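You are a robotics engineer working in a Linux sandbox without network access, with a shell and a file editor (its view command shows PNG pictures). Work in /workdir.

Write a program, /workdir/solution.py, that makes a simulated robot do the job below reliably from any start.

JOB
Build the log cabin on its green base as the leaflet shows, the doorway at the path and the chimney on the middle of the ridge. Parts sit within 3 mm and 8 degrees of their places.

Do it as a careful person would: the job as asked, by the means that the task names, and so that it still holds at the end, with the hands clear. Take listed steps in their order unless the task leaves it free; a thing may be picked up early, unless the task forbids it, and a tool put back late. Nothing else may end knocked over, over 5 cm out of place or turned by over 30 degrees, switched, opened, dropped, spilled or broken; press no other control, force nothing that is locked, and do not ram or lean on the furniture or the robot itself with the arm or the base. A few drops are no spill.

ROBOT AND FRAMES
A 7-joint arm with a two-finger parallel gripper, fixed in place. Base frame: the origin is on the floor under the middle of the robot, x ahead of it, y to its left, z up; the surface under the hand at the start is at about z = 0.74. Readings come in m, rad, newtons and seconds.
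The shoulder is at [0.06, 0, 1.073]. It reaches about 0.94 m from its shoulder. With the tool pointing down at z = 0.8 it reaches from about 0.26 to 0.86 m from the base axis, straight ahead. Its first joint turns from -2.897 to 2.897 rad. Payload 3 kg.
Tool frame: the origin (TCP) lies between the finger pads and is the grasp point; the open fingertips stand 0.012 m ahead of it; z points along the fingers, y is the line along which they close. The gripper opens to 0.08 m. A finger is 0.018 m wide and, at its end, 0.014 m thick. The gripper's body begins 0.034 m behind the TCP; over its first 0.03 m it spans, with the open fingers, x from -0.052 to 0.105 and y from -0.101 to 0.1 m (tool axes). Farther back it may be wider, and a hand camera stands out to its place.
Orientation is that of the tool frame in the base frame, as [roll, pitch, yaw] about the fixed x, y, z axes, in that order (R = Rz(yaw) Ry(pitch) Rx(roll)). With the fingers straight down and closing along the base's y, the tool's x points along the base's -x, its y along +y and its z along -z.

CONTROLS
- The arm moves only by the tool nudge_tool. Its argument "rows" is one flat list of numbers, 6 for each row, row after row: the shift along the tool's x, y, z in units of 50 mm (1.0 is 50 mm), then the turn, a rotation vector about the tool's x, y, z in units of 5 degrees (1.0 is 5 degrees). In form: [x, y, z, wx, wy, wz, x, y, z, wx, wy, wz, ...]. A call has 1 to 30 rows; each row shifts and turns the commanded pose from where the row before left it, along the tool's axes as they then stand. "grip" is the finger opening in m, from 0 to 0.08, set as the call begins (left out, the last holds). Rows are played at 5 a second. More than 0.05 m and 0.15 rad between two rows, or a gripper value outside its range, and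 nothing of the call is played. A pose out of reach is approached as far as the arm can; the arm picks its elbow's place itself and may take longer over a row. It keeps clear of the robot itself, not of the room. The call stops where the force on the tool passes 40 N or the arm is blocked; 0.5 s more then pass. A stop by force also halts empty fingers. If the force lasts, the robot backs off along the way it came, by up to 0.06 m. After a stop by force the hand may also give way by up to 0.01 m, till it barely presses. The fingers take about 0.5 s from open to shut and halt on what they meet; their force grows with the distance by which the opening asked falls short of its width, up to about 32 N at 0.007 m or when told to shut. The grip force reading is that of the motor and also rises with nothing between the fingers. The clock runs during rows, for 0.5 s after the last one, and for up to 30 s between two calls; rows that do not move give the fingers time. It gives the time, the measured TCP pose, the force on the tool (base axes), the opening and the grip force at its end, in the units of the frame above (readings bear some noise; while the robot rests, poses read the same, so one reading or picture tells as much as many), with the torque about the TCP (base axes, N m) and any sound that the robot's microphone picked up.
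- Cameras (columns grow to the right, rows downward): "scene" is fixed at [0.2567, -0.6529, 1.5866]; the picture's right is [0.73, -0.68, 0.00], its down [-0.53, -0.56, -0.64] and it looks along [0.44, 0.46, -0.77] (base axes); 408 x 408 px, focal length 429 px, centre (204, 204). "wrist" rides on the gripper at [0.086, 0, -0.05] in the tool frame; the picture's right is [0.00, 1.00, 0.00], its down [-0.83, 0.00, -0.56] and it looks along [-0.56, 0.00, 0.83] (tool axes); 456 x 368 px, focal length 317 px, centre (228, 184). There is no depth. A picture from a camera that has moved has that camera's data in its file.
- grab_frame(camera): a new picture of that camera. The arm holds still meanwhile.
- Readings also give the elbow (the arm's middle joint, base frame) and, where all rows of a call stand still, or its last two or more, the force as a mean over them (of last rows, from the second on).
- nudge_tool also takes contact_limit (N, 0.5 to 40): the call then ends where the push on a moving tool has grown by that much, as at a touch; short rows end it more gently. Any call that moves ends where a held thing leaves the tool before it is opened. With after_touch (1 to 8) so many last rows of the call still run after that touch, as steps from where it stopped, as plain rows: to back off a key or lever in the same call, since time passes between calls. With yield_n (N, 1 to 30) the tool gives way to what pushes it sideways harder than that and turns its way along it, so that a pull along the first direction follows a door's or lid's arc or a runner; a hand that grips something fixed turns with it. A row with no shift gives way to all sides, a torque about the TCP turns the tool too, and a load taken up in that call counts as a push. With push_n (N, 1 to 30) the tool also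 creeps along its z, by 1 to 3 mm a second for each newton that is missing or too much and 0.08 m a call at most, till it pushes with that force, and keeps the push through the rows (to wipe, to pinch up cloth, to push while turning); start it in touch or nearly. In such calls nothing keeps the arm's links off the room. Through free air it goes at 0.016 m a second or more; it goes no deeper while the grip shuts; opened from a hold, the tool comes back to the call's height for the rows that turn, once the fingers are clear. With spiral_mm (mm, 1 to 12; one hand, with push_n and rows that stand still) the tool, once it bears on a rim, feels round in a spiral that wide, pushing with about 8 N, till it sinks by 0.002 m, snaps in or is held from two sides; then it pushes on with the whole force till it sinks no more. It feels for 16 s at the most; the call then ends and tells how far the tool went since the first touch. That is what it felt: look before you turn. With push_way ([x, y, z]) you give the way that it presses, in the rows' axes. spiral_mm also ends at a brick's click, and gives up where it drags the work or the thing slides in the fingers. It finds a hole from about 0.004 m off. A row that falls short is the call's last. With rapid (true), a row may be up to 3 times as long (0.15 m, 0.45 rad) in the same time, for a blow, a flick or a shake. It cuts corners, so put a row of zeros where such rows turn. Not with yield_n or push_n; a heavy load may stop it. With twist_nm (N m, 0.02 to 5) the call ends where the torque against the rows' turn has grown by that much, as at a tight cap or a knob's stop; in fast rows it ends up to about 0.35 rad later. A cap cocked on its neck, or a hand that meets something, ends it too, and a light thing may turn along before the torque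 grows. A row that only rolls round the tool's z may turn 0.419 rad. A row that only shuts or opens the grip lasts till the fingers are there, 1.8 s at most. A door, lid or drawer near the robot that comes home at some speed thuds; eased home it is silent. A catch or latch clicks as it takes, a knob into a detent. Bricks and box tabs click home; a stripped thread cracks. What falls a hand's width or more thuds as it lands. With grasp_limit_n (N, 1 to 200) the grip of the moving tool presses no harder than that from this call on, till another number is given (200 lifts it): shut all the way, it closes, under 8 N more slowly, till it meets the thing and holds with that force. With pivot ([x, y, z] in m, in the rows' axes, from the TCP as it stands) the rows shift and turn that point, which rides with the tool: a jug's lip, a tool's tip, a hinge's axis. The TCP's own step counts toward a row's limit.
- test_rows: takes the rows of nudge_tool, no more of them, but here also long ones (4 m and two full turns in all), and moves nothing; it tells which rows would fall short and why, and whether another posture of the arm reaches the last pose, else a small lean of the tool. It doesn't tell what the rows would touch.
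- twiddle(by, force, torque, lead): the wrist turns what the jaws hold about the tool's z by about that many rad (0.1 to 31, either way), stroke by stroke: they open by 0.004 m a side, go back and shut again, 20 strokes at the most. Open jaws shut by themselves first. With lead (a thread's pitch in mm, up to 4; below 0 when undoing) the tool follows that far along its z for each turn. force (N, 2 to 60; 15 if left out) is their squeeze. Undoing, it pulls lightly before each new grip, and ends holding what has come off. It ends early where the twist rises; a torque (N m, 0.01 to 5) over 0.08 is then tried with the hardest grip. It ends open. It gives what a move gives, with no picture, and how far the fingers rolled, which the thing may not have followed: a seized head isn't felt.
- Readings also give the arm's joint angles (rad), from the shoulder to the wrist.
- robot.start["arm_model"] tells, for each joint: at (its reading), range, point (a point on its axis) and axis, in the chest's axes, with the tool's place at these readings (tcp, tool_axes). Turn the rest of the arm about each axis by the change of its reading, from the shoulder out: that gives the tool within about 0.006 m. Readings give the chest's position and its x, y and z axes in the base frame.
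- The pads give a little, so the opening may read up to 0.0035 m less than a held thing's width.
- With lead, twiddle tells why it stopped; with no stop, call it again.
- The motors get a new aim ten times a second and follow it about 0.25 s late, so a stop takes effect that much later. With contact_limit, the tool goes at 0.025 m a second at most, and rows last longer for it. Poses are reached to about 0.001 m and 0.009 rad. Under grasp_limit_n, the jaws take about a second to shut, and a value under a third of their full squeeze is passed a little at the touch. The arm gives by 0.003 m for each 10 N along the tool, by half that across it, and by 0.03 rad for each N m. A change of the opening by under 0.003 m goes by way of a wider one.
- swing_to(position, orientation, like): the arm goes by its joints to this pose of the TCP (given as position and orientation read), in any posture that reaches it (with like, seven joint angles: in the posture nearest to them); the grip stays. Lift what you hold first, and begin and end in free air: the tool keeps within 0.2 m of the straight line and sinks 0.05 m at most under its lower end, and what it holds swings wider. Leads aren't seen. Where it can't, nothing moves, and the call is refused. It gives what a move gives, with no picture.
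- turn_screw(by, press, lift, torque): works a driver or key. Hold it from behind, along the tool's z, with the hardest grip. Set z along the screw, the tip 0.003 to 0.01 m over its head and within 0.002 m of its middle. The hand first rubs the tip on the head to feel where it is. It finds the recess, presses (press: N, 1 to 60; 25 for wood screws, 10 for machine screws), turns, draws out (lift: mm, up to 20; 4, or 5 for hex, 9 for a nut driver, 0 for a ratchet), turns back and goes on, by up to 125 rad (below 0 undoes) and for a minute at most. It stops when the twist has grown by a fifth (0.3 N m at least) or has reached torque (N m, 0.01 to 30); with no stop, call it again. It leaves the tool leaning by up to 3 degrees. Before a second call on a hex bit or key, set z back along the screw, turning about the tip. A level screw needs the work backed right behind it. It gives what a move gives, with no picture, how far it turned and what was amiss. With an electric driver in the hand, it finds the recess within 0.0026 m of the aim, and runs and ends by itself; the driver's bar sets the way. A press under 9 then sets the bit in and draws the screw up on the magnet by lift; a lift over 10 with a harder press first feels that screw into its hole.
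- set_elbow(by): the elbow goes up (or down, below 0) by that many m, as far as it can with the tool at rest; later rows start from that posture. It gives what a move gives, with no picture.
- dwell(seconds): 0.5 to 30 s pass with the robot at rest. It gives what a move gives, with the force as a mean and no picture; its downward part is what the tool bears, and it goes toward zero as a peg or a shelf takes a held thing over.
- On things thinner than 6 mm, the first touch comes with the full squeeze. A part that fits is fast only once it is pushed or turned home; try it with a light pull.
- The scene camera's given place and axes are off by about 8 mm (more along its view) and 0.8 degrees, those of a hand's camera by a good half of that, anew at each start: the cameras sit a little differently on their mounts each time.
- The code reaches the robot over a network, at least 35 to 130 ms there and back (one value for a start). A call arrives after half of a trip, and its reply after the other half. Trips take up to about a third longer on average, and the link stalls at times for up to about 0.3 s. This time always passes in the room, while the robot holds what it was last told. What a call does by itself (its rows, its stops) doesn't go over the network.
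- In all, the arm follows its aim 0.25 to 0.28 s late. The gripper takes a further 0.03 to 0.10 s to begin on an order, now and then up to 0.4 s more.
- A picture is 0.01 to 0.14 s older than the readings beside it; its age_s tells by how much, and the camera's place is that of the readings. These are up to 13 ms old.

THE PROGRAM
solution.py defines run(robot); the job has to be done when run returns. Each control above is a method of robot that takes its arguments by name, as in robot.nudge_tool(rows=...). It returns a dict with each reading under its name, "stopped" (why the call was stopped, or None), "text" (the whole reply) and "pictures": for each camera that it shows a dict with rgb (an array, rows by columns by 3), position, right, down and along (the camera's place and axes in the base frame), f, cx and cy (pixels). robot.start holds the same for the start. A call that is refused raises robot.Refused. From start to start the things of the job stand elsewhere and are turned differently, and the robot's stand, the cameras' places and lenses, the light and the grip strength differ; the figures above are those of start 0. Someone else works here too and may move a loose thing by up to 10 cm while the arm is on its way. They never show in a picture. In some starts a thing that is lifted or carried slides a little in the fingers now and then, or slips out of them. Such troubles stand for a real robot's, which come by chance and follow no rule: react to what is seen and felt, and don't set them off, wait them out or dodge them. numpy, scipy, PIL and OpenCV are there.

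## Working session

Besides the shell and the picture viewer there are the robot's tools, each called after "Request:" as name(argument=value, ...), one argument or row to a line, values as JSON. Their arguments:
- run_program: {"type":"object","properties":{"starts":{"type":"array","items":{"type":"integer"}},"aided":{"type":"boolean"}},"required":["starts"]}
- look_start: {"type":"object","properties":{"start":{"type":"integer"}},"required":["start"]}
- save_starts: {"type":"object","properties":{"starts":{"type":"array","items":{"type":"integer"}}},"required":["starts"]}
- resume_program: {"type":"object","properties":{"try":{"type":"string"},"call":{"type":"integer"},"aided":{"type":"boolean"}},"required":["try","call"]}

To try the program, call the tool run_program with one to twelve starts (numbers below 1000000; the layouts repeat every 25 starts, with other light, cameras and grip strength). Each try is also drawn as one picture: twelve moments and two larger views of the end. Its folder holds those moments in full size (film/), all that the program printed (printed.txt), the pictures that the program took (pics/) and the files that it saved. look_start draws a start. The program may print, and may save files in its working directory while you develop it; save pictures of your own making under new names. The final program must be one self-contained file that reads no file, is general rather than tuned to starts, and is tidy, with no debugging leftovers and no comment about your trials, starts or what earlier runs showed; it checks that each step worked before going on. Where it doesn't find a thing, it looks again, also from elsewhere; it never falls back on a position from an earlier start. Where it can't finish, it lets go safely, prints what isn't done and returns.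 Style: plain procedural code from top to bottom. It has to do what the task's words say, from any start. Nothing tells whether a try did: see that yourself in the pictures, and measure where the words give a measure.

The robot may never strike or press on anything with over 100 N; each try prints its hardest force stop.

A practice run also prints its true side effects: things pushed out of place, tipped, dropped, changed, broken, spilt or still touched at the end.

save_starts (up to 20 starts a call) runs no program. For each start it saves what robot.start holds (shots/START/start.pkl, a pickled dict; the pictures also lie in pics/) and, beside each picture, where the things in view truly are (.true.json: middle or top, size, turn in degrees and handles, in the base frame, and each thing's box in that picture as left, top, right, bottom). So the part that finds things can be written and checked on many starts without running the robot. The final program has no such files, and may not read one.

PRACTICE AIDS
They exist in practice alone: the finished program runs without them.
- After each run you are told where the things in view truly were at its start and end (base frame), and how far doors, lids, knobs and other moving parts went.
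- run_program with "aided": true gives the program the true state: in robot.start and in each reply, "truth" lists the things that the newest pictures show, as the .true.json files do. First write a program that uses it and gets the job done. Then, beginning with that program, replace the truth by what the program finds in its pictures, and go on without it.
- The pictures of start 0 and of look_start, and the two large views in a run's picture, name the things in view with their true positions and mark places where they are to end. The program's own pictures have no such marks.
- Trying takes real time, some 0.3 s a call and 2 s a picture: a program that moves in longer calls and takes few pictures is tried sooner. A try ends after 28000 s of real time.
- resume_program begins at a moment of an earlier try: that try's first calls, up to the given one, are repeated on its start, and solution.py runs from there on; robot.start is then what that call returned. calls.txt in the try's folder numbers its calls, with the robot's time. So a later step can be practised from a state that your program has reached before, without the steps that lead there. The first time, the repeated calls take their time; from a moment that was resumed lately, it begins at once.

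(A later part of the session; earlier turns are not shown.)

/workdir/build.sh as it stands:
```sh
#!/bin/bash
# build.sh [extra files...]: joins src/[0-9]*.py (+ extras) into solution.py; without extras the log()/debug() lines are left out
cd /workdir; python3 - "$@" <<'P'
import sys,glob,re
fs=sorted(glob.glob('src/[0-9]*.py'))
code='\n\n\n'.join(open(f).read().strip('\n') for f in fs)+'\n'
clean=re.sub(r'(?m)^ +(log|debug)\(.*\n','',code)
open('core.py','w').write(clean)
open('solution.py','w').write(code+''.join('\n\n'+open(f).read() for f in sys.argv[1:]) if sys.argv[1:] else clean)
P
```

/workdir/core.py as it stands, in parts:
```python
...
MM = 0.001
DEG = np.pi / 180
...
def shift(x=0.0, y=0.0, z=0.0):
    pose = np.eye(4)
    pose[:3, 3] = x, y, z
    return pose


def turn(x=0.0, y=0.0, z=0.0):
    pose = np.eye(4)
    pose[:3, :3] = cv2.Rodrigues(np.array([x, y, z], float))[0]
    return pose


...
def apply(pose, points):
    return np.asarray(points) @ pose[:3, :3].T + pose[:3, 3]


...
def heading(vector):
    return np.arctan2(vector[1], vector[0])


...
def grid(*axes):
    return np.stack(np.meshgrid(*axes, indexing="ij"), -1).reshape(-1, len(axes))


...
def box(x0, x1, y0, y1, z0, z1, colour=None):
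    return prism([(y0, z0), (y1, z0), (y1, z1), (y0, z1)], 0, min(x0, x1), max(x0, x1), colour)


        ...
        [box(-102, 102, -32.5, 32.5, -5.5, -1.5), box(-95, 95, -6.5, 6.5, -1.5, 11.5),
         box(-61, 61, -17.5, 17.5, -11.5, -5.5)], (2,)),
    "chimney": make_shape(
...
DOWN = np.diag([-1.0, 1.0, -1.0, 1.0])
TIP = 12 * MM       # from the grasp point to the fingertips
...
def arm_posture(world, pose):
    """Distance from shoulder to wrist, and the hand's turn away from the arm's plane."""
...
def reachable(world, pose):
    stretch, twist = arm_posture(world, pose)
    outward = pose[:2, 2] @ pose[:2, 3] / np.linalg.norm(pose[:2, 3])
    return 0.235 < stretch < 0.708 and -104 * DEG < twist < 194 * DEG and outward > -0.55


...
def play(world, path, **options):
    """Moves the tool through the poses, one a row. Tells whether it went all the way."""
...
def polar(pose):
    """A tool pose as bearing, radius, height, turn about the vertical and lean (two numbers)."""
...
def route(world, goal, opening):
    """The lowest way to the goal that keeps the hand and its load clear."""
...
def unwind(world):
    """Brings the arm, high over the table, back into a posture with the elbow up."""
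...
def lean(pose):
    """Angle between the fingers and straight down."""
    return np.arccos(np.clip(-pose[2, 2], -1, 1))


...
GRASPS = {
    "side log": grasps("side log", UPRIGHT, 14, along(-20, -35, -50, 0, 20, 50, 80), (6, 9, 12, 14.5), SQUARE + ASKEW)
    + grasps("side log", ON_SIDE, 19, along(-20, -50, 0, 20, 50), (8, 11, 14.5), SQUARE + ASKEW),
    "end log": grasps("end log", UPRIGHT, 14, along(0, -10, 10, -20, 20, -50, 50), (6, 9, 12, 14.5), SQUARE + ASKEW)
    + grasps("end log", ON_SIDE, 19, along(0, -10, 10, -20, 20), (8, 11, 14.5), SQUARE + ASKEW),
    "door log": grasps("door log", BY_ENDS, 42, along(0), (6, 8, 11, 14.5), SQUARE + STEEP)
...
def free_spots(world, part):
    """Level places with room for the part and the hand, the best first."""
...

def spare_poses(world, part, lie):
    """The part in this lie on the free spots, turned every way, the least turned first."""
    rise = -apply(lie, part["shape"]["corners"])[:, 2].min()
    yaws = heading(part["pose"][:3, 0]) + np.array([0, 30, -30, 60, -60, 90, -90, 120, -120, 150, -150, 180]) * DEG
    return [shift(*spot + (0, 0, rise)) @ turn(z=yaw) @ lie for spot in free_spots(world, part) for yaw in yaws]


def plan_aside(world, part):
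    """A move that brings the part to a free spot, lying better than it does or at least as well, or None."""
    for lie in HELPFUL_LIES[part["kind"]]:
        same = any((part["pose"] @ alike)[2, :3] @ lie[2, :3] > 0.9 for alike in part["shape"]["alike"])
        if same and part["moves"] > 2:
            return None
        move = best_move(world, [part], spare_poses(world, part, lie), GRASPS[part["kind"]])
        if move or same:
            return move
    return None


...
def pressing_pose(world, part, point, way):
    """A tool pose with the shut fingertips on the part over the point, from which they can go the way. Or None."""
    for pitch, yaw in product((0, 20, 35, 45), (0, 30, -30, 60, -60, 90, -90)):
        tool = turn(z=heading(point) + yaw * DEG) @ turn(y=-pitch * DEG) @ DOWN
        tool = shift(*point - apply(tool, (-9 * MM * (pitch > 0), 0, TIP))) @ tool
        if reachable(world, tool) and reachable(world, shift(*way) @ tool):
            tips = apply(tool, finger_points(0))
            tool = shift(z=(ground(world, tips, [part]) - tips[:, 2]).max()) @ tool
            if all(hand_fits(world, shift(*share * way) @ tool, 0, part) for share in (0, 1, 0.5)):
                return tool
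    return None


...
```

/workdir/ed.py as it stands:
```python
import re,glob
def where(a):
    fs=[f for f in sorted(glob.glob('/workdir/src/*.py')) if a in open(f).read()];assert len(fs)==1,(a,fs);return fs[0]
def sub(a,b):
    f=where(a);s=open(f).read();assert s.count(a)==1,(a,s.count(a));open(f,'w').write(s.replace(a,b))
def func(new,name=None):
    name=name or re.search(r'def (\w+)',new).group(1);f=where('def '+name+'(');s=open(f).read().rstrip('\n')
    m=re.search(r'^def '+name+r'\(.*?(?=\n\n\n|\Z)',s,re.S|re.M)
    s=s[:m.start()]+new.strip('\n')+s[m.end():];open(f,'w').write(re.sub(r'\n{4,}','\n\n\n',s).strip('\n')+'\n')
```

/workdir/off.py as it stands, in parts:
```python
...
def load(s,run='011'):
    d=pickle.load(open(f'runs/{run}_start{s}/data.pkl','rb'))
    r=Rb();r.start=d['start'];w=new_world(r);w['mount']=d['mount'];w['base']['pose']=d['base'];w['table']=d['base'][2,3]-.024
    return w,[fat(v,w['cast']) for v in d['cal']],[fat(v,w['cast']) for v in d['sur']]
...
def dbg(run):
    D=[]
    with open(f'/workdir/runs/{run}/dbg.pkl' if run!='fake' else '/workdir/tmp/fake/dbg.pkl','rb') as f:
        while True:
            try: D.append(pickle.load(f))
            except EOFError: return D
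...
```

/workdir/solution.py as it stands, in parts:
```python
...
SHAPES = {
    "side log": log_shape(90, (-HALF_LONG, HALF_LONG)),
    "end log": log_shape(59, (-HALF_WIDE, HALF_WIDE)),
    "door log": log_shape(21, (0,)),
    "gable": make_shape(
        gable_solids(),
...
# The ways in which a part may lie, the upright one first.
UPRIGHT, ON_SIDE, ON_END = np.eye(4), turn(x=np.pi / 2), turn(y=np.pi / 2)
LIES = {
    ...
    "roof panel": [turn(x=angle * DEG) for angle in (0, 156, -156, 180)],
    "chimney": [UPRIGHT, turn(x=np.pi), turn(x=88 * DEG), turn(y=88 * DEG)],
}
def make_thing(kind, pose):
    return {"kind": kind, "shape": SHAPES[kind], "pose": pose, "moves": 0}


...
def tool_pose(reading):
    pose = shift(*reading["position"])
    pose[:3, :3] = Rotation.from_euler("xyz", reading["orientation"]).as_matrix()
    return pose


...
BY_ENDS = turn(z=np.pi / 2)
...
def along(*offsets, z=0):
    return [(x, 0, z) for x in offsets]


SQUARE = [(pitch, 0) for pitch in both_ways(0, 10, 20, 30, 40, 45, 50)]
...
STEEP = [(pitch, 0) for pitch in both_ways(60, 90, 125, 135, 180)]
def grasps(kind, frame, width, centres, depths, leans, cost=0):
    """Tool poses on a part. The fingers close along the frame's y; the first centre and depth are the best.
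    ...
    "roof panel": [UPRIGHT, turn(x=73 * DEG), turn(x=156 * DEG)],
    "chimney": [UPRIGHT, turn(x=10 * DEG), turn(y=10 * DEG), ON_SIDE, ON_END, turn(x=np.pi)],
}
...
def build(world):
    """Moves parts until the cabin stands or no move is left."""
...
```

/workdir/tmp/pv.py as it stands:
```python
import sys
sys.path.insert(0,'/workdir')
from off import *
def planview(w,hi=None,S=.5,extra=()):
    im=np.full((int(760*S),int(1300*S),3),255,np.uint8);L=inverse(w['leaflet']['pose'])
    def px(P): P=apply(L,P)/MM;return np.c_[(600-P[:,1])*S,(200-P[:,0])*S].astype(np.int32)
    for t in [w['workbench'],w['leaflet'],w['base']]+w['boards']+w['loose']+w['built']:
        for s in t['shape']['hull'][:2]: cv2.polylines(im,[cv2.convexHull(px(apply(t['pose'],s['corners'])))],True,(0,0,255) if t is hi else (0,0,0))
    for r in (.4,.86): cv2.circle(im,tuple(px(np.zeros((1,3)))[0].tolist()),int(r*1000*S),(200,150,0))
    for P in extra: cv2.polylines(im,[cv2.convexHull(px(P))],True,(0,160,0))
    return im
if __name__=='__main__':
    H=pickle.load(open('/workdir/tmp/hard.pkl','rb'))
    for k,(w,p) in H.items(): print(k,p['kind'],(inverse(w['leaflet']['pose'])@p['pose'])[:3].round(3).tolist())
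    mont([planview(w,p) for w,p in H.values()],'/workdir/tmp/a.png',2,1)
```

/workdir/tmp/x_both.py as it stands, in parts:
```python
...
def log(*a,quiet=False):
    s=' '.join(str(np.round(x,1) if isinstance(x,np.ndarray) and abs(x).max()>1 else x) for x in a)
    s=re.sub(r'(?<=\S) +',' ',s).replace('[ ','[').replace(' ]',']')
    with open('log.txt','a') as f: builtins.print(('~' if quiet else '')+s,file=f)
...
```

```bash
cd /workdir && python3 - <<'E'
from ed import *
sub("""    for pitch, yaw in product((0, 20, 35, 45), (0, 30, -30, 60, -60, 90, -90)):
        tool = turn(z=heading(point) + yaw * DEG) @ turn(y=-pitch * DEG) @ DOWN
        tool = shift(*point - apply(tool, (-9 * MM * (pitch > 0), 0, TIP))) @ tool""","""    for pitch, yaw in product((0, 20, 35, -20, -35, -45), (0, 30, -30, 60, -60, 90, -90, 120, 150, 180)):
        tool = turn(z=heading(point) + yaw * DEG) @ turn(y=-pitch * DEG) @ DOWN
        tool = shift(*point - apply(tool, (-9 * MM * np.sign(pitch), 0, TIP))) @ tool""")
E
./build.sh x_dbg.py && time python3 tmp/t7.py 2>&1 | grep -E '^(16|2 |24|5 )' | cut -c1-200
```

```text
2 gable drag [-21. -77.   0.] 20 0.044 1.4
2 gable drag [-20.  35.   0.] 0 -0.045 0.8
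2 gable grasp [  0. -12.   1.] [ 0.    0.99 -0.14] 8 20 [ 0.   -0.88  0.47] False 0.2
2 gable raise [-27.  -0.  21.] 12 0.0 0.2
2 gable grasp [0. 0. 7.] [ 0.  0. -1.] 0 0 [ 0. -0.  1.] True 0.0
5 chimney drag [-39. -10.   0.] 0 0.0 0.3
5 chimney grasp [  0.   4. -13.] [-0.   -0.82  0.57] 37 35 [0. 1. 0.] False 0.2
5 chimney grasp [-0. -2. 16.] [ 0.    0.64 -0.77] 48 40 [0. 0. 1.] False 0.0
5 chimney grasp [ 0.  0. 17.] [ 0.  0. -1.] 0 0 [ 0. -0.  1.] True 0.0
16 side log drag [-120.    0.    0.] 45 0.067 1.1
16 side log grasp [ 59. -11.   0.] [-0.64  0.77 -0.  ] 40 50 [1. 0. 0.] False 1.0
16 side log grasp [-58.   0.   9.] [ 0.64  0.   -0.77] 50 40 [0. 0. 1.] False 0.1
16 side log grasp [-20.   0.   6.] [ 0.  0. -1.] 0 0 [-0. -0.  1.] True 0.0
24 roof panel drag [-85. -85.  -0.] 45 0.076 0.9
24 roof panel grasp [-28.   0.  12.] [ 0.  0. -1.] 5 30 [0.   0.51 0.86] True 0.0
real	0m31.396s
user	0m27.037s
sys	0m0.095s
```

View /workdir/tmp/a.png

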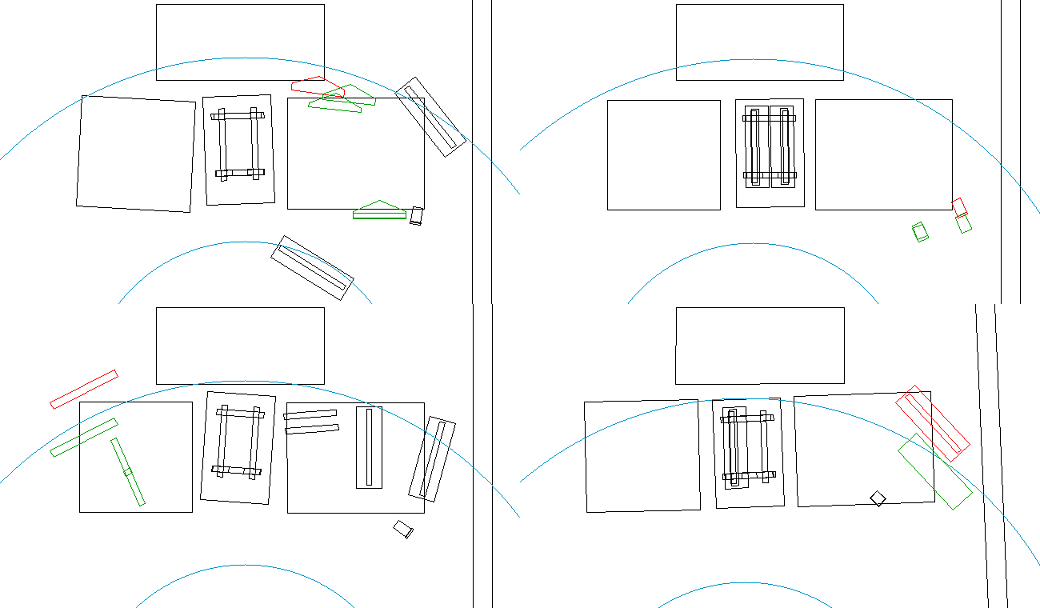

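```bash
cd /workdir && python3 - <<'E'
from ed import *
sub("""         box(-61, 61, -17.5, 17.5, -11.5, -5.5)], (2,)),""","""         box(50, 61, -17.5, 17.5, -11.5, -5.5), box(-61, -50, -17.5, 17.5, -11.5, -5.5)], (2,)),""")
E
./build.sh x_dbg.py && cat > tmp/t8.py <<'E'
import sys; sys.path.insert(0,'/workdir');sys.path.insert(0,'/workdir/tmp')
from t7 import *
for g in GRASPS['roof panel']:
    if g['width']<.012 and g['pose'][0,3]>0:
        P=apply(g['pose'],grid(np.linspace(-9,9,19),(0,),np.linspace(-10,12,23))*MM)/MM
        print((g['pose'][:3,3]/MM).round(1),round(lean(turn(x=np.pi)@g['pose'])/DEG),g['pose'][:3,0],'area',((abs(P[:,1])<17.5)&(P[:,2]>-11.5)).sum(),round(g['cost'],2))
E
python3 tmp/t8.py;  python3 tmp/t7.py 2>&1 | grep -E '^(180|156|-156)' | cut -c1-200
```

```text
[ 55.5  -0.  -19.5] 0 [-0.  1. -0.] area 78 4.44
[ 55.5   4.8 -21.7] 20 [-0.    0.94  0.34] area 37 6.52
[ 55.5   2.4 -22.3] 10 [-0.    0.98  0.17] area 29 5.86
[ 55.5  -0.  -22.5] 0 [-0.  1. -0.] area 21 5.19
[ 55.5  -2.4 -22.3] 10 [-0.    0.98 -0.17] area 29 5.86
[ 55.5  -4.8 -21.7] 20 [-0.    0.94 -0.34] area 37 6.52
[ 55.5   8.  -22.4] 30 [-0.    0.87  0.5 ] area 26 7.69
[ 55.5   5.5 -23.5] 20 [-0.    0.94  0.34] area 14 7.02
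[ 55.5   2.8 -24.3] 10 [-0.    0.98  0.17] area 4 6.36
[ 55.5  -0.  -24.5] 0 [-0.  1. -0.] area 0 5.69
[ 55.5  -2.8 -24.3] 10 [-0.    0.98 -0.17] area 4 6.36
[ 55.5  -5.5 -23.5] 20 [-0.    0.94 -0.34] area 14 7.02
[ 55.5  -8.  -22.4] 30 [-0.    0.87 -0.5 ] area 26 7.69
[ 55.5  12.7 -21.2] 45 [-0.    0.71  0.71] area 36 9.19
[ 55.5  11.6 -22.3] 40 [-0.    0.77  0.64] area 24 8.86
[ 55.5   9.  -24.1] 30 [-0.    0.87  0.5 ] area 10 8.19
[ 55.5   6.2 -25.4] 20 [-0.    0.94  0.34] area 2 7.52
[ 55.5   3.1 -26.2] 10 [-0.    0.98  0.17] area 0 6.86
[ 55.5  -0.  -26.5] 0 [-0.  1. -0.] area 0 6.19
[ 55.5  -3.1 -26.2] 10 [-0.    0.98 -0.17] area 0 6.86
[ 55.5  -6.2 -25.4] 20 [-0.    0.94 -0.34] area 2 7.52
[ 55.5  -9.  -24.1] 30 [-0.    0.87 -0.5 ] area 10 8.19
[ 55.5 -11.6 -22.3] 40 [-0.    0.77 -0.64] area 24 8.86
[ 55.5 -12.7 -21.2] 45 [-0.    0.71 -0.71] area 36 9.19
180 roof panel grasp [-56.  -0. -20.] [0. 0. 1.] 0 24 [ 0.   -0.41 -0.91] False 0.8
180 roof panel grasp [-56.  -0. -20.] [0. 0. 1.] 25 24 [ 0.    0.41 -0.91] False 0.6
180 roof panel grasp [-56.  -0. -20.] [0. 0. 1.] 25 24 [ 0.    0.41 -0.91] False 0.5
180 roof panel drag [-21. -77.   0.] 0 -0.08 2.8
180 roof panel drag [ 60. 104.   0.] 0 0.08 2.9
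180 roof panel drag [ -60. -104.    0.] 0 -0.08 2.7
180 roof panel drag [ 60. 104.   0.] 0 0.08 2.5
156 roof panel grasp [-56.  -0. -20.] [0. 0. 1.] 25 24 [ 0.   -0.41 -0.91] False 0.4
156 roof panel grasp [-56.  -0. -20.] [0. 0. 1.] 25 24 [ 0.    0.41 -0.91] False 0.4
156 roof panel grasp [-56.  -0. -20.] [0. 0. 1.] 25 24 [ 0.    0.41 -0.91] False 0.5
156 roof panel drag [-21. -77.   0.] 0 -0.08 2.7
156 roof panel drag [ 60. 104.   0.] 0 0.08 2.6
156 roof panel drag [ -60. -104.    0.] 0 -0.08 2.6
156 roof panel drag [ 60. 104.   0.] 0 0.08 2.8
-156 roof panel grasp [-56.  -2. -22.] [-0.    0.17  0.98] 15 14 [ 0.   -0.41 -0.91] False 0.4
-156 roof panel grasp [-56.  -0. -20.] [0. 0. 1.] 25 24 [ 0.    0.41 -0.91] False 0.5
-156 roof panel grasp [-56.  -0. -20.] [0. 0. 1.] 25 24 [ 0.    0.41 -0.91] False 0.5
-156 roof panel drag [-21. -77.   0.] 0 -0.08 2.7
-156 roof panel drag [ 60. 104.   0.] 0 0.08 2.6
-156 roof panel drag [ -60. -104.    0.] 0 -0.08 2.3
-156 roof panel drag [ 60. 104.   0.] 0 0.08 2.7
```

```bash
cd /workdir && cat tmp/x_fun.py | head -40; cat tmp/callat.py; ls tmp/x_* ; ./lg.sh 021_start34 | cut -c1-200 | head -12; cat sv.py
```

```text
def run(robot):
    t=tool_pose(robot.start);w=dict(robot=robot,reading=robot.start,tool=t,aim=t,cast=np.zeros(2),mount=np.eye(4))
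    home=t@shift(0.3*MM,1.3*MM);rng=np.random.default_rng(2);V=[]
    def rel(): return ((inverse(home)@w['tool'])[:3,3]/MM).round(1)
    def up(): w['aim']=w['tool'];slide(w,(0,0,home[2,3]+3.5*MM-w['aim'][2,3]),4*MM)
    def tap(o):
        g=home@shift(*o,-3.5*MM)
        play(w,[g,g]);slide(w,(0,0,-14*MM),1.2*MM,contact_limit=3)
    up()
    for k in range(40):
        tap(rng.uniform(-1.5,1.5,2)*MM);V.append(dict(slim(snap(w)),rel=rel()));up()
    for k in range(10):
        tap(rng.uniform(-1.5,1.5,2)*MM);r=[rel()]
        for o in ((0,0),(1.2,0),(1.2,1.2),(0,1.2),(-1.2,1.2),(-1.2,0),(-1.2,-1.2),(0,-1.2),(1.2,-1.2),(0,0)):
            if r[-1][2]>5: break
            g=home@shift(*np.array(o)*MM,r[-1][2]*MM);w['aim']=w['tool']
            play(w,straight(w['aim'],g,.3*MM)+[g],push_n=2);r.append(rel())
        log('wipe',*[tuple(x.tolist()) for x in r]);V.append(dict(slim(snap(w)),rel=rel()));up()
    for k in range(10):
        tap(rng.uniform(-1.2,1.2,2)*MM);r=rel()
        if 3<r[2]<5:
            set_grip(w,0.047);V.append(dict(slim(snap(w)),rel=rel()));log('open',len(V)-1,r)
            slide(w,(0,0,-(7.4-r[2])*MM),1.2*MM,contact_limit=3);set_grip(w,0)
        up()
    pickle.dump(V,open('v.pkl','wb'))
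import sys
sys.path.insert(0,'/workdir')
from off import *
D=dbg(sys.argv[1])
C=[l.split() for l in open(f'/workdir/runs/{sys.argv[1]}/calls.txt')]
for i in sys.argv[2:]:
    t=D[int(i)]['clock'];print(i,D[int(i)]['tag'],t,[c[0] for c in C if c[3]=='grab_frame' and abs(float(c[1])-t)<.6])
tmp/x_both.py
tmp/x_fun.py
tmp/x_post.py
tmp/x_tum.py
cal [0. 0. 0. 0. 0. 0. 0.84 0.86 0.86 0.83 0.82 0.76] chim 0.085 [418.7 -252.7 761.8] 0.79 0 survey
found 19 mount [-0.4 6. 8.6 0.1 -0.5 0.6] [679.8 -98.3 764.8]
0d t53 (703,69): c1=90 c2=86 h3=67 S3.5 h4=67 S3.4 h5=69 S3.5 h6=68 S4.6 h7=69 S4.4 h8=65 S4.9 h9=60 S4.2 h10=64 S0.1 k11=75
2e t156 (475,-257): c16=82 c17=85 h18=84 S2.9 h19=83 S3.5 h20=80 S3.6 h21=86 S4.3 h22=86 S4.2 h23=89 S3.7 h24=88 S3.5 h25=86 S1.6 k26=78
3s t234 (682,211): c27=88 c28=88 DROPPED 248.9 [682.6 192.9 821.6] 0.0 k29=80 ?30 ?31 seen side log [680.9 210.5 758.7] 0.82
3s t260 (727,215): c32=86 c33=89 h34=80(4/4) S-3.1 aside h35=78 h36=85 S-1.2 k37=85 ?38 ?39
3s t316 (547,199): c40=84 c41=85 h42=76 S3.5 h43=74 S-0.6 k44=82
6d t415 (462,79): c53=85 c54=76 h55=54 S3.5 h56=60 S0.1 k57=74
11e t562 (651,-293): c74=84 c75=86 h76=60 S-0.3 k77=72 k78=70
14g t672 (562,-475): c87=92 c88=91 DROPPED 689.6 [622.1 -401.3 902.8] 0.0 k89=67 ?90 ?91 seen gable [556.5 -474.2 771.3] 0.88
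14g t702 (556,-474): c92=89 c93=92 h94=93 S9.5 h95=93 S-0.1 k96=91
16r t768 (711,-486): c101=86(3/0) c102=71(4/0) c103=87 DROPPED 793.5 [656.5 -77.9 942.] 0.0002 k104=80 ?105 ?106 ?107 miss roof panel [686. -294.6 761.7] 0.28 miss roof panel [685.8 -294.4 761.6] 0.28
# sv.py cols scale run:i,j,k run:i ...
import sys
from off import *
ims=[]
for a in sys.argv[3:]:
    r,idx=a.split(':');D=dbg(r)
    ims+=[show(D[int(i)],1,r[-4:]+' '+i) for i in idx.split(',')]
mont(ims,'/workdir/tmp/a.png',int(sys.argv[1]),float(sys.argv[2]))
```

```bash
cd /workdir && python3 tmp/callat.py 021_start34 104 105 106 && python3 sv.py 2 1.2 021_start34:105,106,107,108 && grep -n "roof" src/60_plan.py && sed -n 1,3p runs/021_start34/calls.txt
```

```text
104 check 797.9 ['555']
105 search 802.7 ['557']
106 search 806.8 ['559']
60:    "roof panel": grasps("roof panel", UPRIGHT, 13, along(-28, -45, 0, 25, 50, -70, 70, z=5), (7, 9.5, 12, 14),
62:    + grasps("roof panel", turn(x=np.pi) @ BY_ENDS, 11, along(-55.5, 55.5, z=-8.5), (11, 14, 16, 18), SQUARE + STEEP),
75:    "roof panel": [UPRIGHT, turn(x=73 * DEG), turn(x=156 * DEG)],
1 2.7 s nudge_tool
2 2.7 s grab_frame
3 7.4 s nudge_tool
```

View /workdir/tmp/a.png

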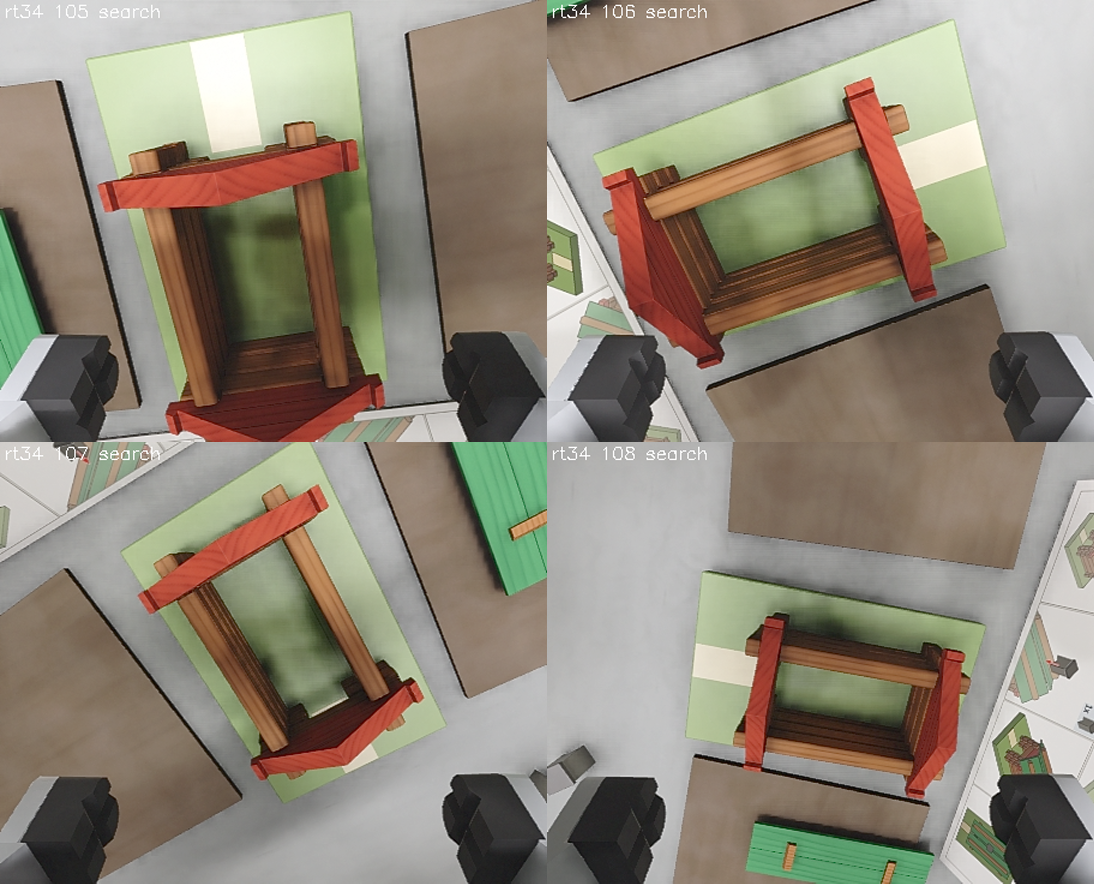

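```bash
cd /workdir && python3 - <<'E'
from ed import *
sub("""    + grasps("roof panel", turn(x=np.pi) @ BY_ENDS, 11, along(-55.5, 55.5, z=-8.5), (11, 14, 16, 18), SQUARE + STEEP),""",
"""    + grasps("roof panel", OVERTURNED @ BY_ENDS, 11, along(55.5, z=-8.5), (10,), [(0, 0)])
    + grasps("roof panel", OVERTURNED @ BY_ENDS, 11, along(55.5, z=-16.5), (4,), [(80, 0), (-80, 0)]),""")
sub("UPRIGHT, ON_SIDE, ON_END = np.eye(4), turn(x=np.pi / 2), turn(y=np.pi / 2)","UPRIGHT, ON_SIDE, ON_END, OVERTURNED = np.eye(4), turn(x=np.pi / 2), turn(y=np.pi / 2), turn(x=np.pi)")
sub('''"chimney": [UPRIGHT, turn(x=np.pi), turn(x=88''','''"chimney": [UPRIGHT, OVERTURNED, turn(x=88''')
sub("ON_SIDE, ON_END, turn(x=np.pi)],","ON_SIDE, ON_END, OVERTURNED],")
sub("turn(x=73 * DEG), turn(x=156 * DEG)]","turn(x=70 * DEG), turn(x=156 * DEG)]")
E
cat > x_res.py <<'E'


def _resume(robot):
    def entries(run):
        D=[]
        with open(f'/workdir/runs/{run}/dbg.pkl','rb') as f:
            while True:
                try: D.append(pickle.load(f))
                except EOFError: return D
    full=lambda t: dict({'moves':0,'failures':0,**t},shape=SHAPES[t['kind']])
    D=entries(RES_RUN);d=D[RES_I];t=tool_pose(robot.start)
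    w=dict(robot=robot,reading=robot.start,cast=d['cast'],mount=d['mount'],base=make_thing('base',d['base']),leaflet=make_thing('leaflet',d['leaflet']),built=[full(x) for x in d['built']],loose=[full(x) for x in d['loose']],boards=D[0]['boards'],shoulder=d['shoulder'],lens=d['lens'],table=d['table'],tool=t,aim=t,workbench=make_thing('workbench',d['workbench']),held=None,hold=None,failed=[],doubt=None)
    return w
def limited(n):
    global plan_move
    inner=plan_move;count=[0]
    def plan_move(w):
        count[0]+=1
        if count[0]>n: raise StopIteration
        return inner(w)
def _run(robot):
    w=_resume(robot)
    try: experiment(w)
    except StopIteration: pass
E
cat > res.sh <<'E'
#!/bin/bash
# res.sh RUN I  < experiment(w) source : builds a solution.py that resumes from debug entry I
cd /workdir; (cat x_dbg.py x_res.py; echo "RES_RUN,RES_I='$1',$2"; cat) > tmp/x_both.py; ./build.sh tmp/x_both.py; python3 tmp/callat.py $1 $2
E
chmod +x res.sh; ./res.sh 021_start34 104 <<'E'
def experiment(w):
    w['doubt']=np.array([.686,-.29,.76]);limited(6);build(w)
E
python3 tmp/t8.py;  python3 tmp/t7.py 2>&1 | grep -E '^(180|156|-156)' | cut -c1-200
```

```text
104 check 797.9 ['555']
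[ 55.5  -0.  -18.5] 0 [-0.  1. -0.] area 95 0.0
180 roof panel grasp [ 56.  -0. -19.] [0. 0. 1.] 0 24 [ 0.   -0.41 -0.91] False 0.1
180 roof panel grasp [ 56.  -0. -19.] [0. 0. 1.] 25 24 [ 0.    0.41 -0.91] False 0.1
180 roof panel grasp [ 56.  -0. -19.] [0. 0. 1.] 25 24 [ 0.    0.41 -0.91] False 0.1
180 roof panel drag [-21. -77.   0.] 0 -0.08 2.7
180 roof panel drag [ 60. 104.   0.] 0 0.08 2.2
180 roof panel drag [ -60. -104.    0.] 0 -0.08 2.2
180 roof panel drag [ 60. 104.   0.] 0 0.08 2.4
156 roof panel grasp [ 56.  -0. -19.] [0. 0. 1.] 25 24 [ 0.   -0.41 -0.91] False 0.2
156 roof panel grasp [ 56.  -0. -19.] [0. 0. 1.] 25 24 [ 0.    0.41 -0.91] False 0.1
156 roof panel grasp [ 56.  -0. -19.] [0. 0. 1.] 25 24 [ 0.    0.41 -0.91] False 0.1
156 roof panel drag [-21. -77.   0.] 0 -0.08 2.4
156 roof panel drag [ 60. 104.   0.] 0 0.08 2.5
156 roof panel drag [ -60. -104.    0.] 0 -0.08 2.0
156 roof panel drag [ 60. 104.   0.] 0 0.08 2.1
-156 chimney grasp [ 0.  0. 17.] [ 0.  0. -1.] 1 0 [0. 0. 1.] False 0.1
-156 roof panel drag [-40. -69.   0.] 20 0.071 2.4
-156 roof panel grasp [ 56.  -0. -19.] [0. 0. 1.] 25 24 [ 0.    0.41 -0.91] False 0.1
-156 roof panel grasp [ 56.  -0. -19.] [0. 0. 1.] 25 24 [ 0.    0.41 -0.91] False 0.1
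-156 roof panel grasp [ 56.  -0. -19.] [0. 0. 1.] 25 24 [ 0.    0.41 -0.91] False 0.1
-156 roof panel drag [21. 77.  0.] 0 -0.08 2.1
-156 roof panel drag [ -31. -116.    0.] 0 0.08 1.8
```

```bash
cd /workdir && python3 - <<'E'
from ed import *
sub("along(55.5, z=-16.5), (4,), [(80","along(55.5, z=-15.2), (11,), [(80")
E
./res.sh 021_start34 104 <<'E'
def experiment(w):
    w['doubt']=np.array([.686,-.29,.76]);limited(6);build(w)
E
python3 tmp/t8.py;  python3 tmp/t7.py 2>&1 | grep -E '^(180|156|-156)' | cut -c1-200
```

```text
104 check 797.9 ['555']
[ 55.5  -0.  -18.5] 0 [-0.  1. -0.] area 95 0.0
[ 55.5 -10.8 -17.1] 80 [-0.    0.17 -0.98] area 80 5.33
[ 55.5  10.8 -17.1] 80 [-0.    0.17  0.98] area 80 5.33
180 roof panel grasp [ 56.  -0. -19.] [0. 0. 1.] 0 24 [ 0.   -0.41 -0.91] False 0.1
180 roof panel grasp [ 56.  -0. -19.] [0. 0. 1.] 25 24 [ 0.    0.41 -0.91] False 0.1
180 roof panel grasp [ 56. -11. -17.] [-0.    0.98  0.17] 55 30 [ 0.   -0.94  0.34] False 0.1
180 roof panel grasp [-28.   0.  12.] [ 0.  0. -1.] 0 30 [0.   0.51 0.86] True 0.0
156 roof panel grasp [ 56.  -0. -19.] [0. 0. 1.] 25 24 [ 0.   -0.41 -0.91] False 0.1
156 roof panel grasp [ 56.  -0. -19.] [0. 0. 1.] 25 24 [ 0.    0.41 -0.91] False 0.1
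156 roof panel grasp [ 56. -11. -17.] [-0.    0.98  0.17] 55 30 [ 0.   -0.94  0.34] False 0.1
156 roof panel grasp [-28.   0.  12.] [ 0.  0. -1.] 0 30 [0.   0.51 0.86] True 0.0
-156 roof panel grasp [ 56. -11. -17.] [-0.    0.98  0.17] 55 30 [ 0.   -0.94  0.34] False 0.1
-156 roof panel grasp [-28.   0.  12.] [ 0.  0. -1.] 0 30 [0.   0.51 0.86] True 0.0
```

```bash
cd /workdir && python3 - <<'E'
from ed import *
func('''
def spare_poses(world, part, lie):
    """The part in this lie on the free spots, turned every way, those across the arm's line first."""
    rise = -apply(lie, part["shape"]["corners"])[:, 2].min()
    yaws = (np.array([0, 30, -30, 60, -60, 90, -90, 120, -120, 150, -150, 180]) - 90) * DEG
    return [shift(*spot + (0, 0, rise)) @ turn(z=heading(spot) + yaw) @ lie for spot in free_spots(world, part) for yaw in yaws]
''')
sub("@ lie[2, :3] > 0.9 for","@ lie[2, :3] > 0.96 for")
E
./res.sh 021_start34 104 <<'E'
def experiment(w):
    w['doubt']=np.array([.686,-.29,.76]);limited(6);build(w)
E
python3 tmp/t7.py 2>&1 | cut -c1-200
```

```text
104 check 797.9 ['555']
{'side log': 1231, 'end log': 1356, 'door log': 719, 'gable': 559, 'roof panel': 246, 'chimney': 228}
2 gable drag [-21. -77.   0.] 20 0.044 1.7
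2 gable drag [-20.  35.   0.] 0 -0.045 1.1
2 gable grasp [  0. -12.   1.] [ 0.    0.99 -0.14] 8 20 [ 0.   -0.88  0.47] False 0.2
2 gable raise [-27.  -0.  21.] 12 0.0 0.2
2 gable grasp [0. 0. 7.] [ 0.  0. -1.] 0 0 [ 0. -0.  1.] True 0.0
5 chimney drag [-39. -10.   0.] 0 0.0 0.5
5 chimney grasp [  0.   4. -13.] [-0.   -0.82  0.57] 37 35 [0. 1. 0.] False 0.3
5 chimney grasp [-0. -2. 16.] [ 0.    0.64 -0.77] 48 40 [0. 0. 1.] False 0.0
5 chimney grasp [ 0.  0. 17.] [ 0.  0. -1.] 0 0 [ 0. -0.  1.] True 0.0
16 side log drag [-120.    0.    0.] 45 0.067 1.6
16 side log grasp [ 59. -11.   0.] [-0.64  0.77 -0.  ] 40 50 [ 1.  0. -0.] False 1.5
16 side log grasp [-58.   0.   9.] [ 0.64  0.   -0.77] 50 40 [0. 0. 1.] False 0.1
16 side log grasp [-20.   0.   6.] [ 0.  0. -1.] 0 0 [-0. -0.  1.] True 0.0
24 roof panel drag [-85. -85.  -0.] 45 0.076 1.4
24 roof panel grasp [-28.   0.  12.] [ 0.  0. -1.] 5 30 [0.   0.51 0.86] True 0.0
180 roof panel grasp [ 56.  -0. -19.] [0. 0. 1.] 0 24 [ 0.    0.41 -0.91] False 0.1
180 roof panel grasp [ 56. -11. -17.] [-0.    0.98  0.17] 55 30 [ 0.   -0.94  0.34] False 0.0
180 roof panel grasp [-28.   0.  12.] [ 0.  0. -1.] 0 30 [0.   0.51 0.86] True 0.0
156 roof panel grasp [ 56.  -0. -19.] [0. 0. 1.] 25 24 [ 0.    0.41 -0.91] False 0.0
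156 roof panel grasp [ 56. -11. -17.] [-0.    0.98  0.17] 55 30 [ 0.   -0.94  0.34] False 0.0
156 roof panel grasp [-28.   0.  12.] [ 0.  0. -1.] 0 30 [0.   0.51 0.86] True 0.0
-156 roof panel grasp [ 56. -11. -17.] [-0.    0.98  0.17] 55 30 [ 0.   -0.94  0.34] False 0.0
-156 roof panel grasp [-28.   0.  12.] [ 0.  0. -1.] 0 30 [0.   0.51 0.86] True 0.0
```

Request:
resume_program(
  try="021_start34",
  call=555,
)

```text
start 34: the program ran to its end; ended at 1051 s after 111 calls; force stops 0; side effects: none; picture: runs/025_start34/film.png
truly, at the start (base frame, m): cabin base middle [0.665, -0.099, 0.757], turned -88.0 degrees; side wall log middle [0.548, 0.2, 0.759], turned -85.0 degrees; side wall log middle [0.593, 0.204, 0.759], turned -85.0 degrees; side wall log middle [0.638, 0.208, 0.759], turned -85.0 degrees; side wall log middle [0.682, 0.212, 0.759], turned -85.0 degrees; side wall log middle [0.727, 0.216, 0.759], turned -85.0 degrees; side wall log middle [0.772, 0.22, 0.759], turned -85.0 degrees; door log middle [0.462, 0.08, 0.75], turned -90.0 degrees; end wall log middle [0.475, -0.257, 0.75], turned -76.0 degrees; door log middle [0.614, 0.045, 0.759], turned 147.0 degrees; end wall log middle [0.607, -0.292, 0.759], turned -91.0 degrees; door log middle [0.704, 0.069, 0.759], turned -85.0 degrees; end wall log middle [0.652, -0.293, 0.759], turned -91.0 degrees; door log middle [0.766, 0.075, 0.759], turned -85.0 degrees; end wall log middle [0.697, -0.293, 0.759], turned -91.0 degrees; cabin gable middle [0.562, -0.475, 0.77], turned -94.0 degrees
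truly, at the end (base frame, m): roof panel middle [0.409, -0.461, 0.751], turned 41.0 degrees; roof panel middle [0.694, -0.594, 0.751], turned 179.0 degrees; chimney middle [0.416, -0.252, 0.761], turned -143.0 degrees; shortest rough log middle [0.475, -0.79, 0.877], turned -90.0 degrees; short rough log middle [0.522, -0.8, 0.877], turned -91.0 degrees; roof parts board middle [0.673, -0.389, 0.744], turned -91.0 degrees; long rough log middle [0.568, -0.82, 0.877], turned -91.0 degrees
```

```bash
cd /workdir && cut -c1-220 runs/025_start34/log.txt | head -50
```

```text
   0 search
   1 search
   seen roof panel [722.9 -302.7 762.2] 0.7
16 roof panel t 807.0 from [722.9 -302.7 762.2] [0.01 0. -1.] grasp [55.5 -0. -18.5] [0. 0. 1.] 31 [0. 0.41 -0.91] False
   2 close [0.7 0. 1. -0.1 0.4 0.1] 0.72
   3 close [0.4 0.2 -0.5 0.8 -0.2 -0.2] 0.65
   4 close [0.1 -0. 0. 0. -0. -0.] 0.73
~   width 0.0091 [0.1, -0.1, -0.5] [-0.26 -0.4] [-0.26 -0.3]
   aside 0.0091
   5 hold [-0.3 -0.2 -0.3 0.7 -0. -0.1] 0.77
   6 hold [-0.1 0.1 0.6 0.3 -0. -0.1] 0.85
   seat [-0.69 -0.9 0.44 0.33 -0.21 0.05] [0.1, 0.2, 1.5] 0.0094 es on the row's line, as far along as the tool got
16 roof panel t 847.8 from [412.5 -465.7 753.2] [-0. 0.4 -0.92] grasp [55.5 -10.8 -17.1] [-0. 0.98 0.17] 31 [0. -0.94 0.34] False
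   SHORT [-2.3 1.3 1.2 2.5 -2.9 0.8 -1.5] [423.4 -396.1 828.9] [0.4 3.] bout the tool's z of: [3.84, -2.269] chest position: [-0.0001, -0.0001, 1.0731] chest axes: [[1.0, -0.0001, 0.0], [0.0001, 1.0, 0.0], [0.0, 0.0, 1.0
~   unwound [-0.6 -0.4 0.4 2.3 0.2 1.2 -0.2]
   blocked [187.9 -1.1 -173.8 -0.1 -0.1 -0.2] [0.1, 0.7, 0.1] 
   7 search
   8 search
   gone roof panel [412.5 -465.7 753.2] 0.26
   seen roof panel [408.9 -461. 753.9] 0.74
16 roof panel t 892.7 from [408.9 -461. 753.9] [0.01 0.01 -1.] grasp [55.5 -0. -18.5] [0. 0. 1.] 31 [0. 0.41 -0.91] False
   9 close [0.1 0.1 1.5 -0.6 0.4 0.1] 0.72
   10 close [-0.1 0.2 -0.5 0.6 -0.1 -0.1] 0.64
   11 close [0. 0. 0. -0. -0. 0.] 0.73
~   width 0.0095 [0.3, -0.9, -0.3] [0.34 -0.4] [0.34 -0.4]
   aside 0.0095
   12 hold [-0.3 -0.4 0.2 0.8 -0. -0.] 0.79
   13 hold [0.2 0.1 0.1 0.3 0. 0.] 0.85
   seat [-0.17 -0.41 0.25 0.15 0.2 -0.04] [0.5, 0.0, 0.3] 0.0092 es on the row's line, as far along as the tool got
16 roof panel t 927.2 from [411.9 -465.8 753.5] [0. 0.4 -0.91] grasp [55.5 -10.8 -17.1] [-0. 0.98 0.17] 31 [0. -0.94 0.34] False
   SHORT [-2.3 1.3 1.2 2.4 -2.9 0.8 -1.4] [424.8 -395.9 823.7] [0.4 3.] n about the tool's z of: [3.84, -2.269] chest position: [-0.0, -0.0001, 1.0731] chest axes: [[1.0, -0.0001, 0.0], [0.0001, 1.0, 0.0], [0.0, 0.0, 1.0
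~   unwound [-0.6 -0.4 0.4 2.3 0.2 1.2 -0.2]
   blocked [187.5 1.2 -174.5 0. -0.1 -0.1] [-0.3, 0.4, -0.6] 
   14 search
   15 search
   gone roof panel [411.9 -465.8 753.5] 0.26
   seen roof panel [408. -460.8 753.9] 0.73
16 roof panel t 971.2 from [408. -460.8 753.9] [0.01 0.02 -1.] grasp [55.5 -0. -18.5] [0. 0. 1.] 31 [0. 0.41 -0.91] False
   16 close [0.3 0.3 1.5 -0.9 0.3 0.2] 0.71
   17 close [-0.1 0. -0.6 0.7 -0.2 -0.3] 0.67
   18 close [-0.3 -0.1 0. -0. -0. -0.1] 0.73
~   width 0.0093 [0.0, -0.2, 0.7] [-0.22 0.2] [-0.15 0.3]
   aside 0.0093
   19 hold [-0.4 -0.1 0.1 -0.2 -0. 0.] 0.77
   20 hold [-0.1 0. -0.3 0.8 -0. -0.] 0.86
   seat [-0.33 -0.36 -0.24 0.14 -0.09 0.08] [0.8, 0.0, 0.1] 0.0091 es on the row's line, as far along as the tool got
16 roof panel t 1001.7 from [412.1 -465.8 754.] [-0. 0.4 -0.91] grasp [55.5 -10.8 -17.1] [-0. 0.98 0.17] 31 [0. -0.94 0.34] False
   SHORT [-2.3 1.3 1.2 2.4 -2.9 0.8 -1.5] [424.6 -395.3 826.] [0.4 3.] bout the tool's z of: [3.84, -2.269] chest position: [-0.0001, -0.0001, 1.0731] chest axes: [[1.0, -0.0001, 0.0], [0.0001, 1.0, 0.0], [0.0, 0.0, 1.0]
~   unwound [-0.7 -0.4 0.4 2.3 0.2 1.2 -0.2]
   blocked [183. -1. -172. 0.1 -0.5 -0.1] [0.1, 0.5, -0.9] 
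```

```bash
cd /workdir && python3 - <<'E'
from ed import *
func('''
def sweep(start, goal):
    """Poses on an arc round the robot. The wrist turns the way its joint allows, and only while the hand leans little."""
    ends = [polar(start), polar(goal)]
    raised = [np.r_[end[:4], end[4:] / max(np.linalg.norm(end[4:]) / (32 * DEG), 1)] for end in ends]
    path = []
    for first, last in zip(ends[:1] + raised, raised + ends[1:]):
        change = last - first
        way = np.linalg.norm([change[0] * max(first[1], last[1]), change[1], change[2]])
        count = np.ceil(max(way / 0.045, (abs(change[3]) + np.linalg.norm(change[4:])) / 0.14))
        for bearing, radius, z, yaw, lean_x, lean_y in np.linspace(first, last, int(count) + 1)[1:]:
            path.append(shift(radius * np.cos(bearing), radius * np.sin(bearing), z)
                        @ turn(lean_x, lean_y) @ turn(z=yaw) @ DOWN)
    return path or [goal]
''')
E
./res.sh 021_start34 104 <<'E'
def experiment(w):
    log(w['robot'].start.get('arm_model',{}).get('range'))
    for r,b,ln,way,flip in [(.62,-48,55,0,180),(.62,-48,50,0,0),(.5,-48,50,0,180),(.5,-48,40,0,180),(.5,-48,50,90,0),(.5,-48,50,90,180),(.5,-48,50,-90,0),(.5,-48,50,-90,180),(.5,30,50,45,0),(.5,30,50,-45,180),(.4,30,45,0,0),(.4,30,45,0,180),(.7,30,50,0,180),(.7,30,50,-90,180),(.7,30,50,90,180),(.7,30,50,-135,180),(.6,30,33,180,180)]:
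        g=turn(z=b*DEG)@shift(r,0,w['table']+.09)@turn(z=way*DEG)@turn(y=-ln*DEG)@turn(z=flip*DEG)@DOWN
        ok=play(w,route(w,g,0))
        log(r,b,ln,way,flip,reachable(w,g),ok,np.array(arm_posture(w,g))*(1000,1/DEG),np.array(w['reading']['joint angles']),'' if ok else w['reading']['text'][:260].replace('\n',' '))
        unwind(w)
E
```

```text
104 check 797.9 ['555']
```

Request:
resume_program(
  try="021_start34",
  call=555,
)

```text
start 34: the program ran to its end; ended at 1065 s after 64 calls; force stops 1, the hardest at 40 N; side effects: none; picture: runs/026_start34/film.png
truly, at the start (base frame, m): cabin base middle [0.665, -0.099, 0.757], turned -88.0 degrees; side wall log middle [0.548, 0.2, 0.759], turned -85.0 degrees; side wall log middle [0.593, 0.204, 0.759], turned -85.0 degrees; side wall log middle [0.638, 0.208, 0.759], turned -85.0 degrees; side wall log middle [0.682, 0.212, 0.759], turned -85.0 degrees; side wall log middle [0.727, 0.216, 0.759], turned -85.0 degrees; side wall log middle [0.772, 0.22, 0.759], turned -85.0 degrees; door log middle [0.462, 0.08, 0.75], turned -90.0 degrees; end wall log middle [0.475, -0.257, 0.75], turned -76.0 degrees; door log middle [0.614, 0.045, 0.759], turned 147.0 degrees; end wall log middle [0.607, -0.292, 0.759], turned -91.0 degrees; door log middle [0.704, 0.069, 0.759], turned -85.0 degrees; end wall log middle [0.652, -0.293, 0.759], turned -91.0 degrees; door log middle [0.766, 0.075, 0.759], turned -85.0 degrees; end wall log middle [0.697, -0.293, 0.759], turned -91.0 degrees; cabin gable middle [0.562, -0.475, 0.77], turned -94.0 degrees
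truly, at the end (base frame, m): cabin base middle [0.665, -0.099, 0.757], turned -88.0 degrees; side wall log middle [0.682, -0.138, 0.783], turned -178.0 degrees; side wall log middle [0.682, -0.139, 0.803], turned -178.0 degrees; side wall log middle [0.679, -0.059, 0.783], turned -178.0 degrees; side wall log middle [0.682, -0.138, 0.822], turned -178.0 degrees; side wall log middle [0.679, -0.058, 0.822], turned -178.0 degrees; side wall log middle [0.679, -0.059, 0.803], turned -178.0 degrees; door log middle [0.608, -0.061, 0.793], turned -88.0 degrees; end wall log middle [0.751, -0.096, 0.774], turned 92.0 degrees; door log middle [0.611, -0.141, 0.793], turned 92.0 degrees; end wall log middle [0.609, -0.101, 0.812], turned -88.0 degrees; door log middle [0.611, -0.141, 0.774], turned -88.0 degrees; end wall log middle [0.751, -0.096, 0.812], turned -88.0 degrees; door log middle [0.608, -0.061, 0.774], turned -88.0 degrees; end wall log middle [0.751, -0.096, 0.793], turned -88.0 degrees; cabin gable middle [0.752, -0.095, 0.844], turned -88.0 degrees
```

```bash
cd /workdir && grep -v '^~' runs/026_start34/log.txt | cut -c1-400 | head -50; python3 -c "
import pickle;print(pickle.load(open('shots/0/start.pkl','rb'))['arm_model']['range'])"
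```

```text
[[-2.86234, 2.86234], [-1.72788, 1.72788], [-2.86234, 2.86234], [0.10472, 3.03687], [-2.86234, 2.86234], [-0.57596, 3.12414], [-3.64774, 2.07694]]
0.62 -48 55 0 180 False True [410.4 198.4] [-2.3 1.3 1.2 2.3 -2.8 0.7 -1.6] 
0.62 -48 50 0 0 True True [406.5 13.4] [-0.1 0.6 -0.7 2.2 2.7 0.5 -2.4] 
0.5 -48 50 0 180 False False [302.5 202.1] [-0.6 -0.1 -0.4 2.9 -0.2 -0.6 -3.1] clock: 841.5 position: [0.3332, -0.3711, 0.9857] orientation: [3.133, -0.873, -0.831] wrist_force: [0.1, 0.3, -0.5] ft_torque: [-0.02, -0.01, 0.0] gripper_width: 0.0798 grip_force: 0.1 joint angles: [-0.641, -0.086, -0.396, 2.925, -0.232, -0.578, -3.103] elbow
0.5 -48 40 0 180 True True [296.7 192.8] [0.7 -0.9 -1.9 2.6 -2.5 0.5 -1.6] 
0.5 -48 50 90 0 True True [427.8 115.] [-0.8 0.4 -0.4 2.3 1.1 1.2 -2.7] 
0.5 -48 50 90 180 True True [427.8 -65.] [-1.2 0.4 -0. 2.3 0.9 1.1 0.5] 
0.5 -48 50 -90 0 False True [398.2 -108.9] [-2.6 -0.9 2. 2.4 0. 0.5 1.9] 
0.5 -48 50 -90 180 True True [398.2 71.1] [-0.9 0.4 0.2 2.4 -1.2 1.1 -0.5] 
0.5 30 50 45 0 True True [294.9 83.9] [0.1 0.2 0.3 2.6 2. 0.6 -2.8] 
0.5 30 50 -45 180 True True [305.4 90.7] [-1. -1. 1.9 2.7 -0.6 -0.2 -1.1] 
0.4 30 45 0 0 False True [210.6 -21.9] [-0.6 -0.9 1.9 2.9 2.9 0.6 -1.8] 
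0.4 30 45 0 180 False False [210.6 158.1] [1.8 -0.3 -1.3 2.9 -2.8 0.5 -0.5] clock: 977.5 position: [0.3497, 0.2031, 0.856] orientation: [-3.138, -0.786, 0.518] wrist_force: [-0.4, 0.5, 1.0] ft_torque: [0.0, 0.03, 0.0] gripper_width: 0.0798 grip_force: 0.0 joint angles: [1.77, -0.271, -1.316, 2.887, -2.833, 0.49, -0.497] elbow: [0.1477
   unwound [1.4 0. -1.2 2.3 -2.9 -0.6 1.2]
0.7 30 50 0 180 True True [468.2 172.6] [0.2 0.6 0.4 1.9 -2.8 0.3 -0.6] 
0.7 30 50 -90 180 True False [596.4 72.5] [0.5 0.5 0.8 0.7 -1.2 2.2 -1.5] clock: 1010.8 position: [0.547, 0.3161, 1.4063] orientation: [-3.14, -0.714, -1.042] wrist_force: [0.1, -0.7, -0.3] ft_torque: [0.04, 0.0, 0.02] gripper_width: 0.0798 grip_force: 0.2 joint angles: [0.468, 0.487, 0.773, 0.719, -1.194, 2.22, -1.546] elbow: [0.21
0.7 30 50 90 180 True True [581.8 -75.6] [-0.2 0.9 0.7 1.7 0.4 0.9 1.1] 
0.7 30 50 -135 180 False False [708.4 41.5] [0.6 0.6 0.7 0.5 -1.3 2.8 -1.1] clock: 1042.2 position: [0.4372, 0.2476, 1.4069] orientation: [3.135, -0.845, -1.828] wrist_force: [1.6, -2.3, -1.2] ft_torque: [0.1, 0.06, -0.16] gripper_width: 0.0798 grip_force: 0.2 joint angles: [0.628, 0.565, 0.663, 0.506, -1.311, 2.841, -1.108] elbow: [0
0.6 30 33 180 180 True True [588. -2.9] [-0. 0.8 0.7 1.7 -0.5 1.4 0.4] 
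[[-2.86234, 2.86234], [-1.72788, 1.72788], [-2.86234, 2.86234], [0.10472, 3.03687], [-2.86234, 2.86234], [-0.57596, 3.12414], [-3.64774, 2.07694]]
```

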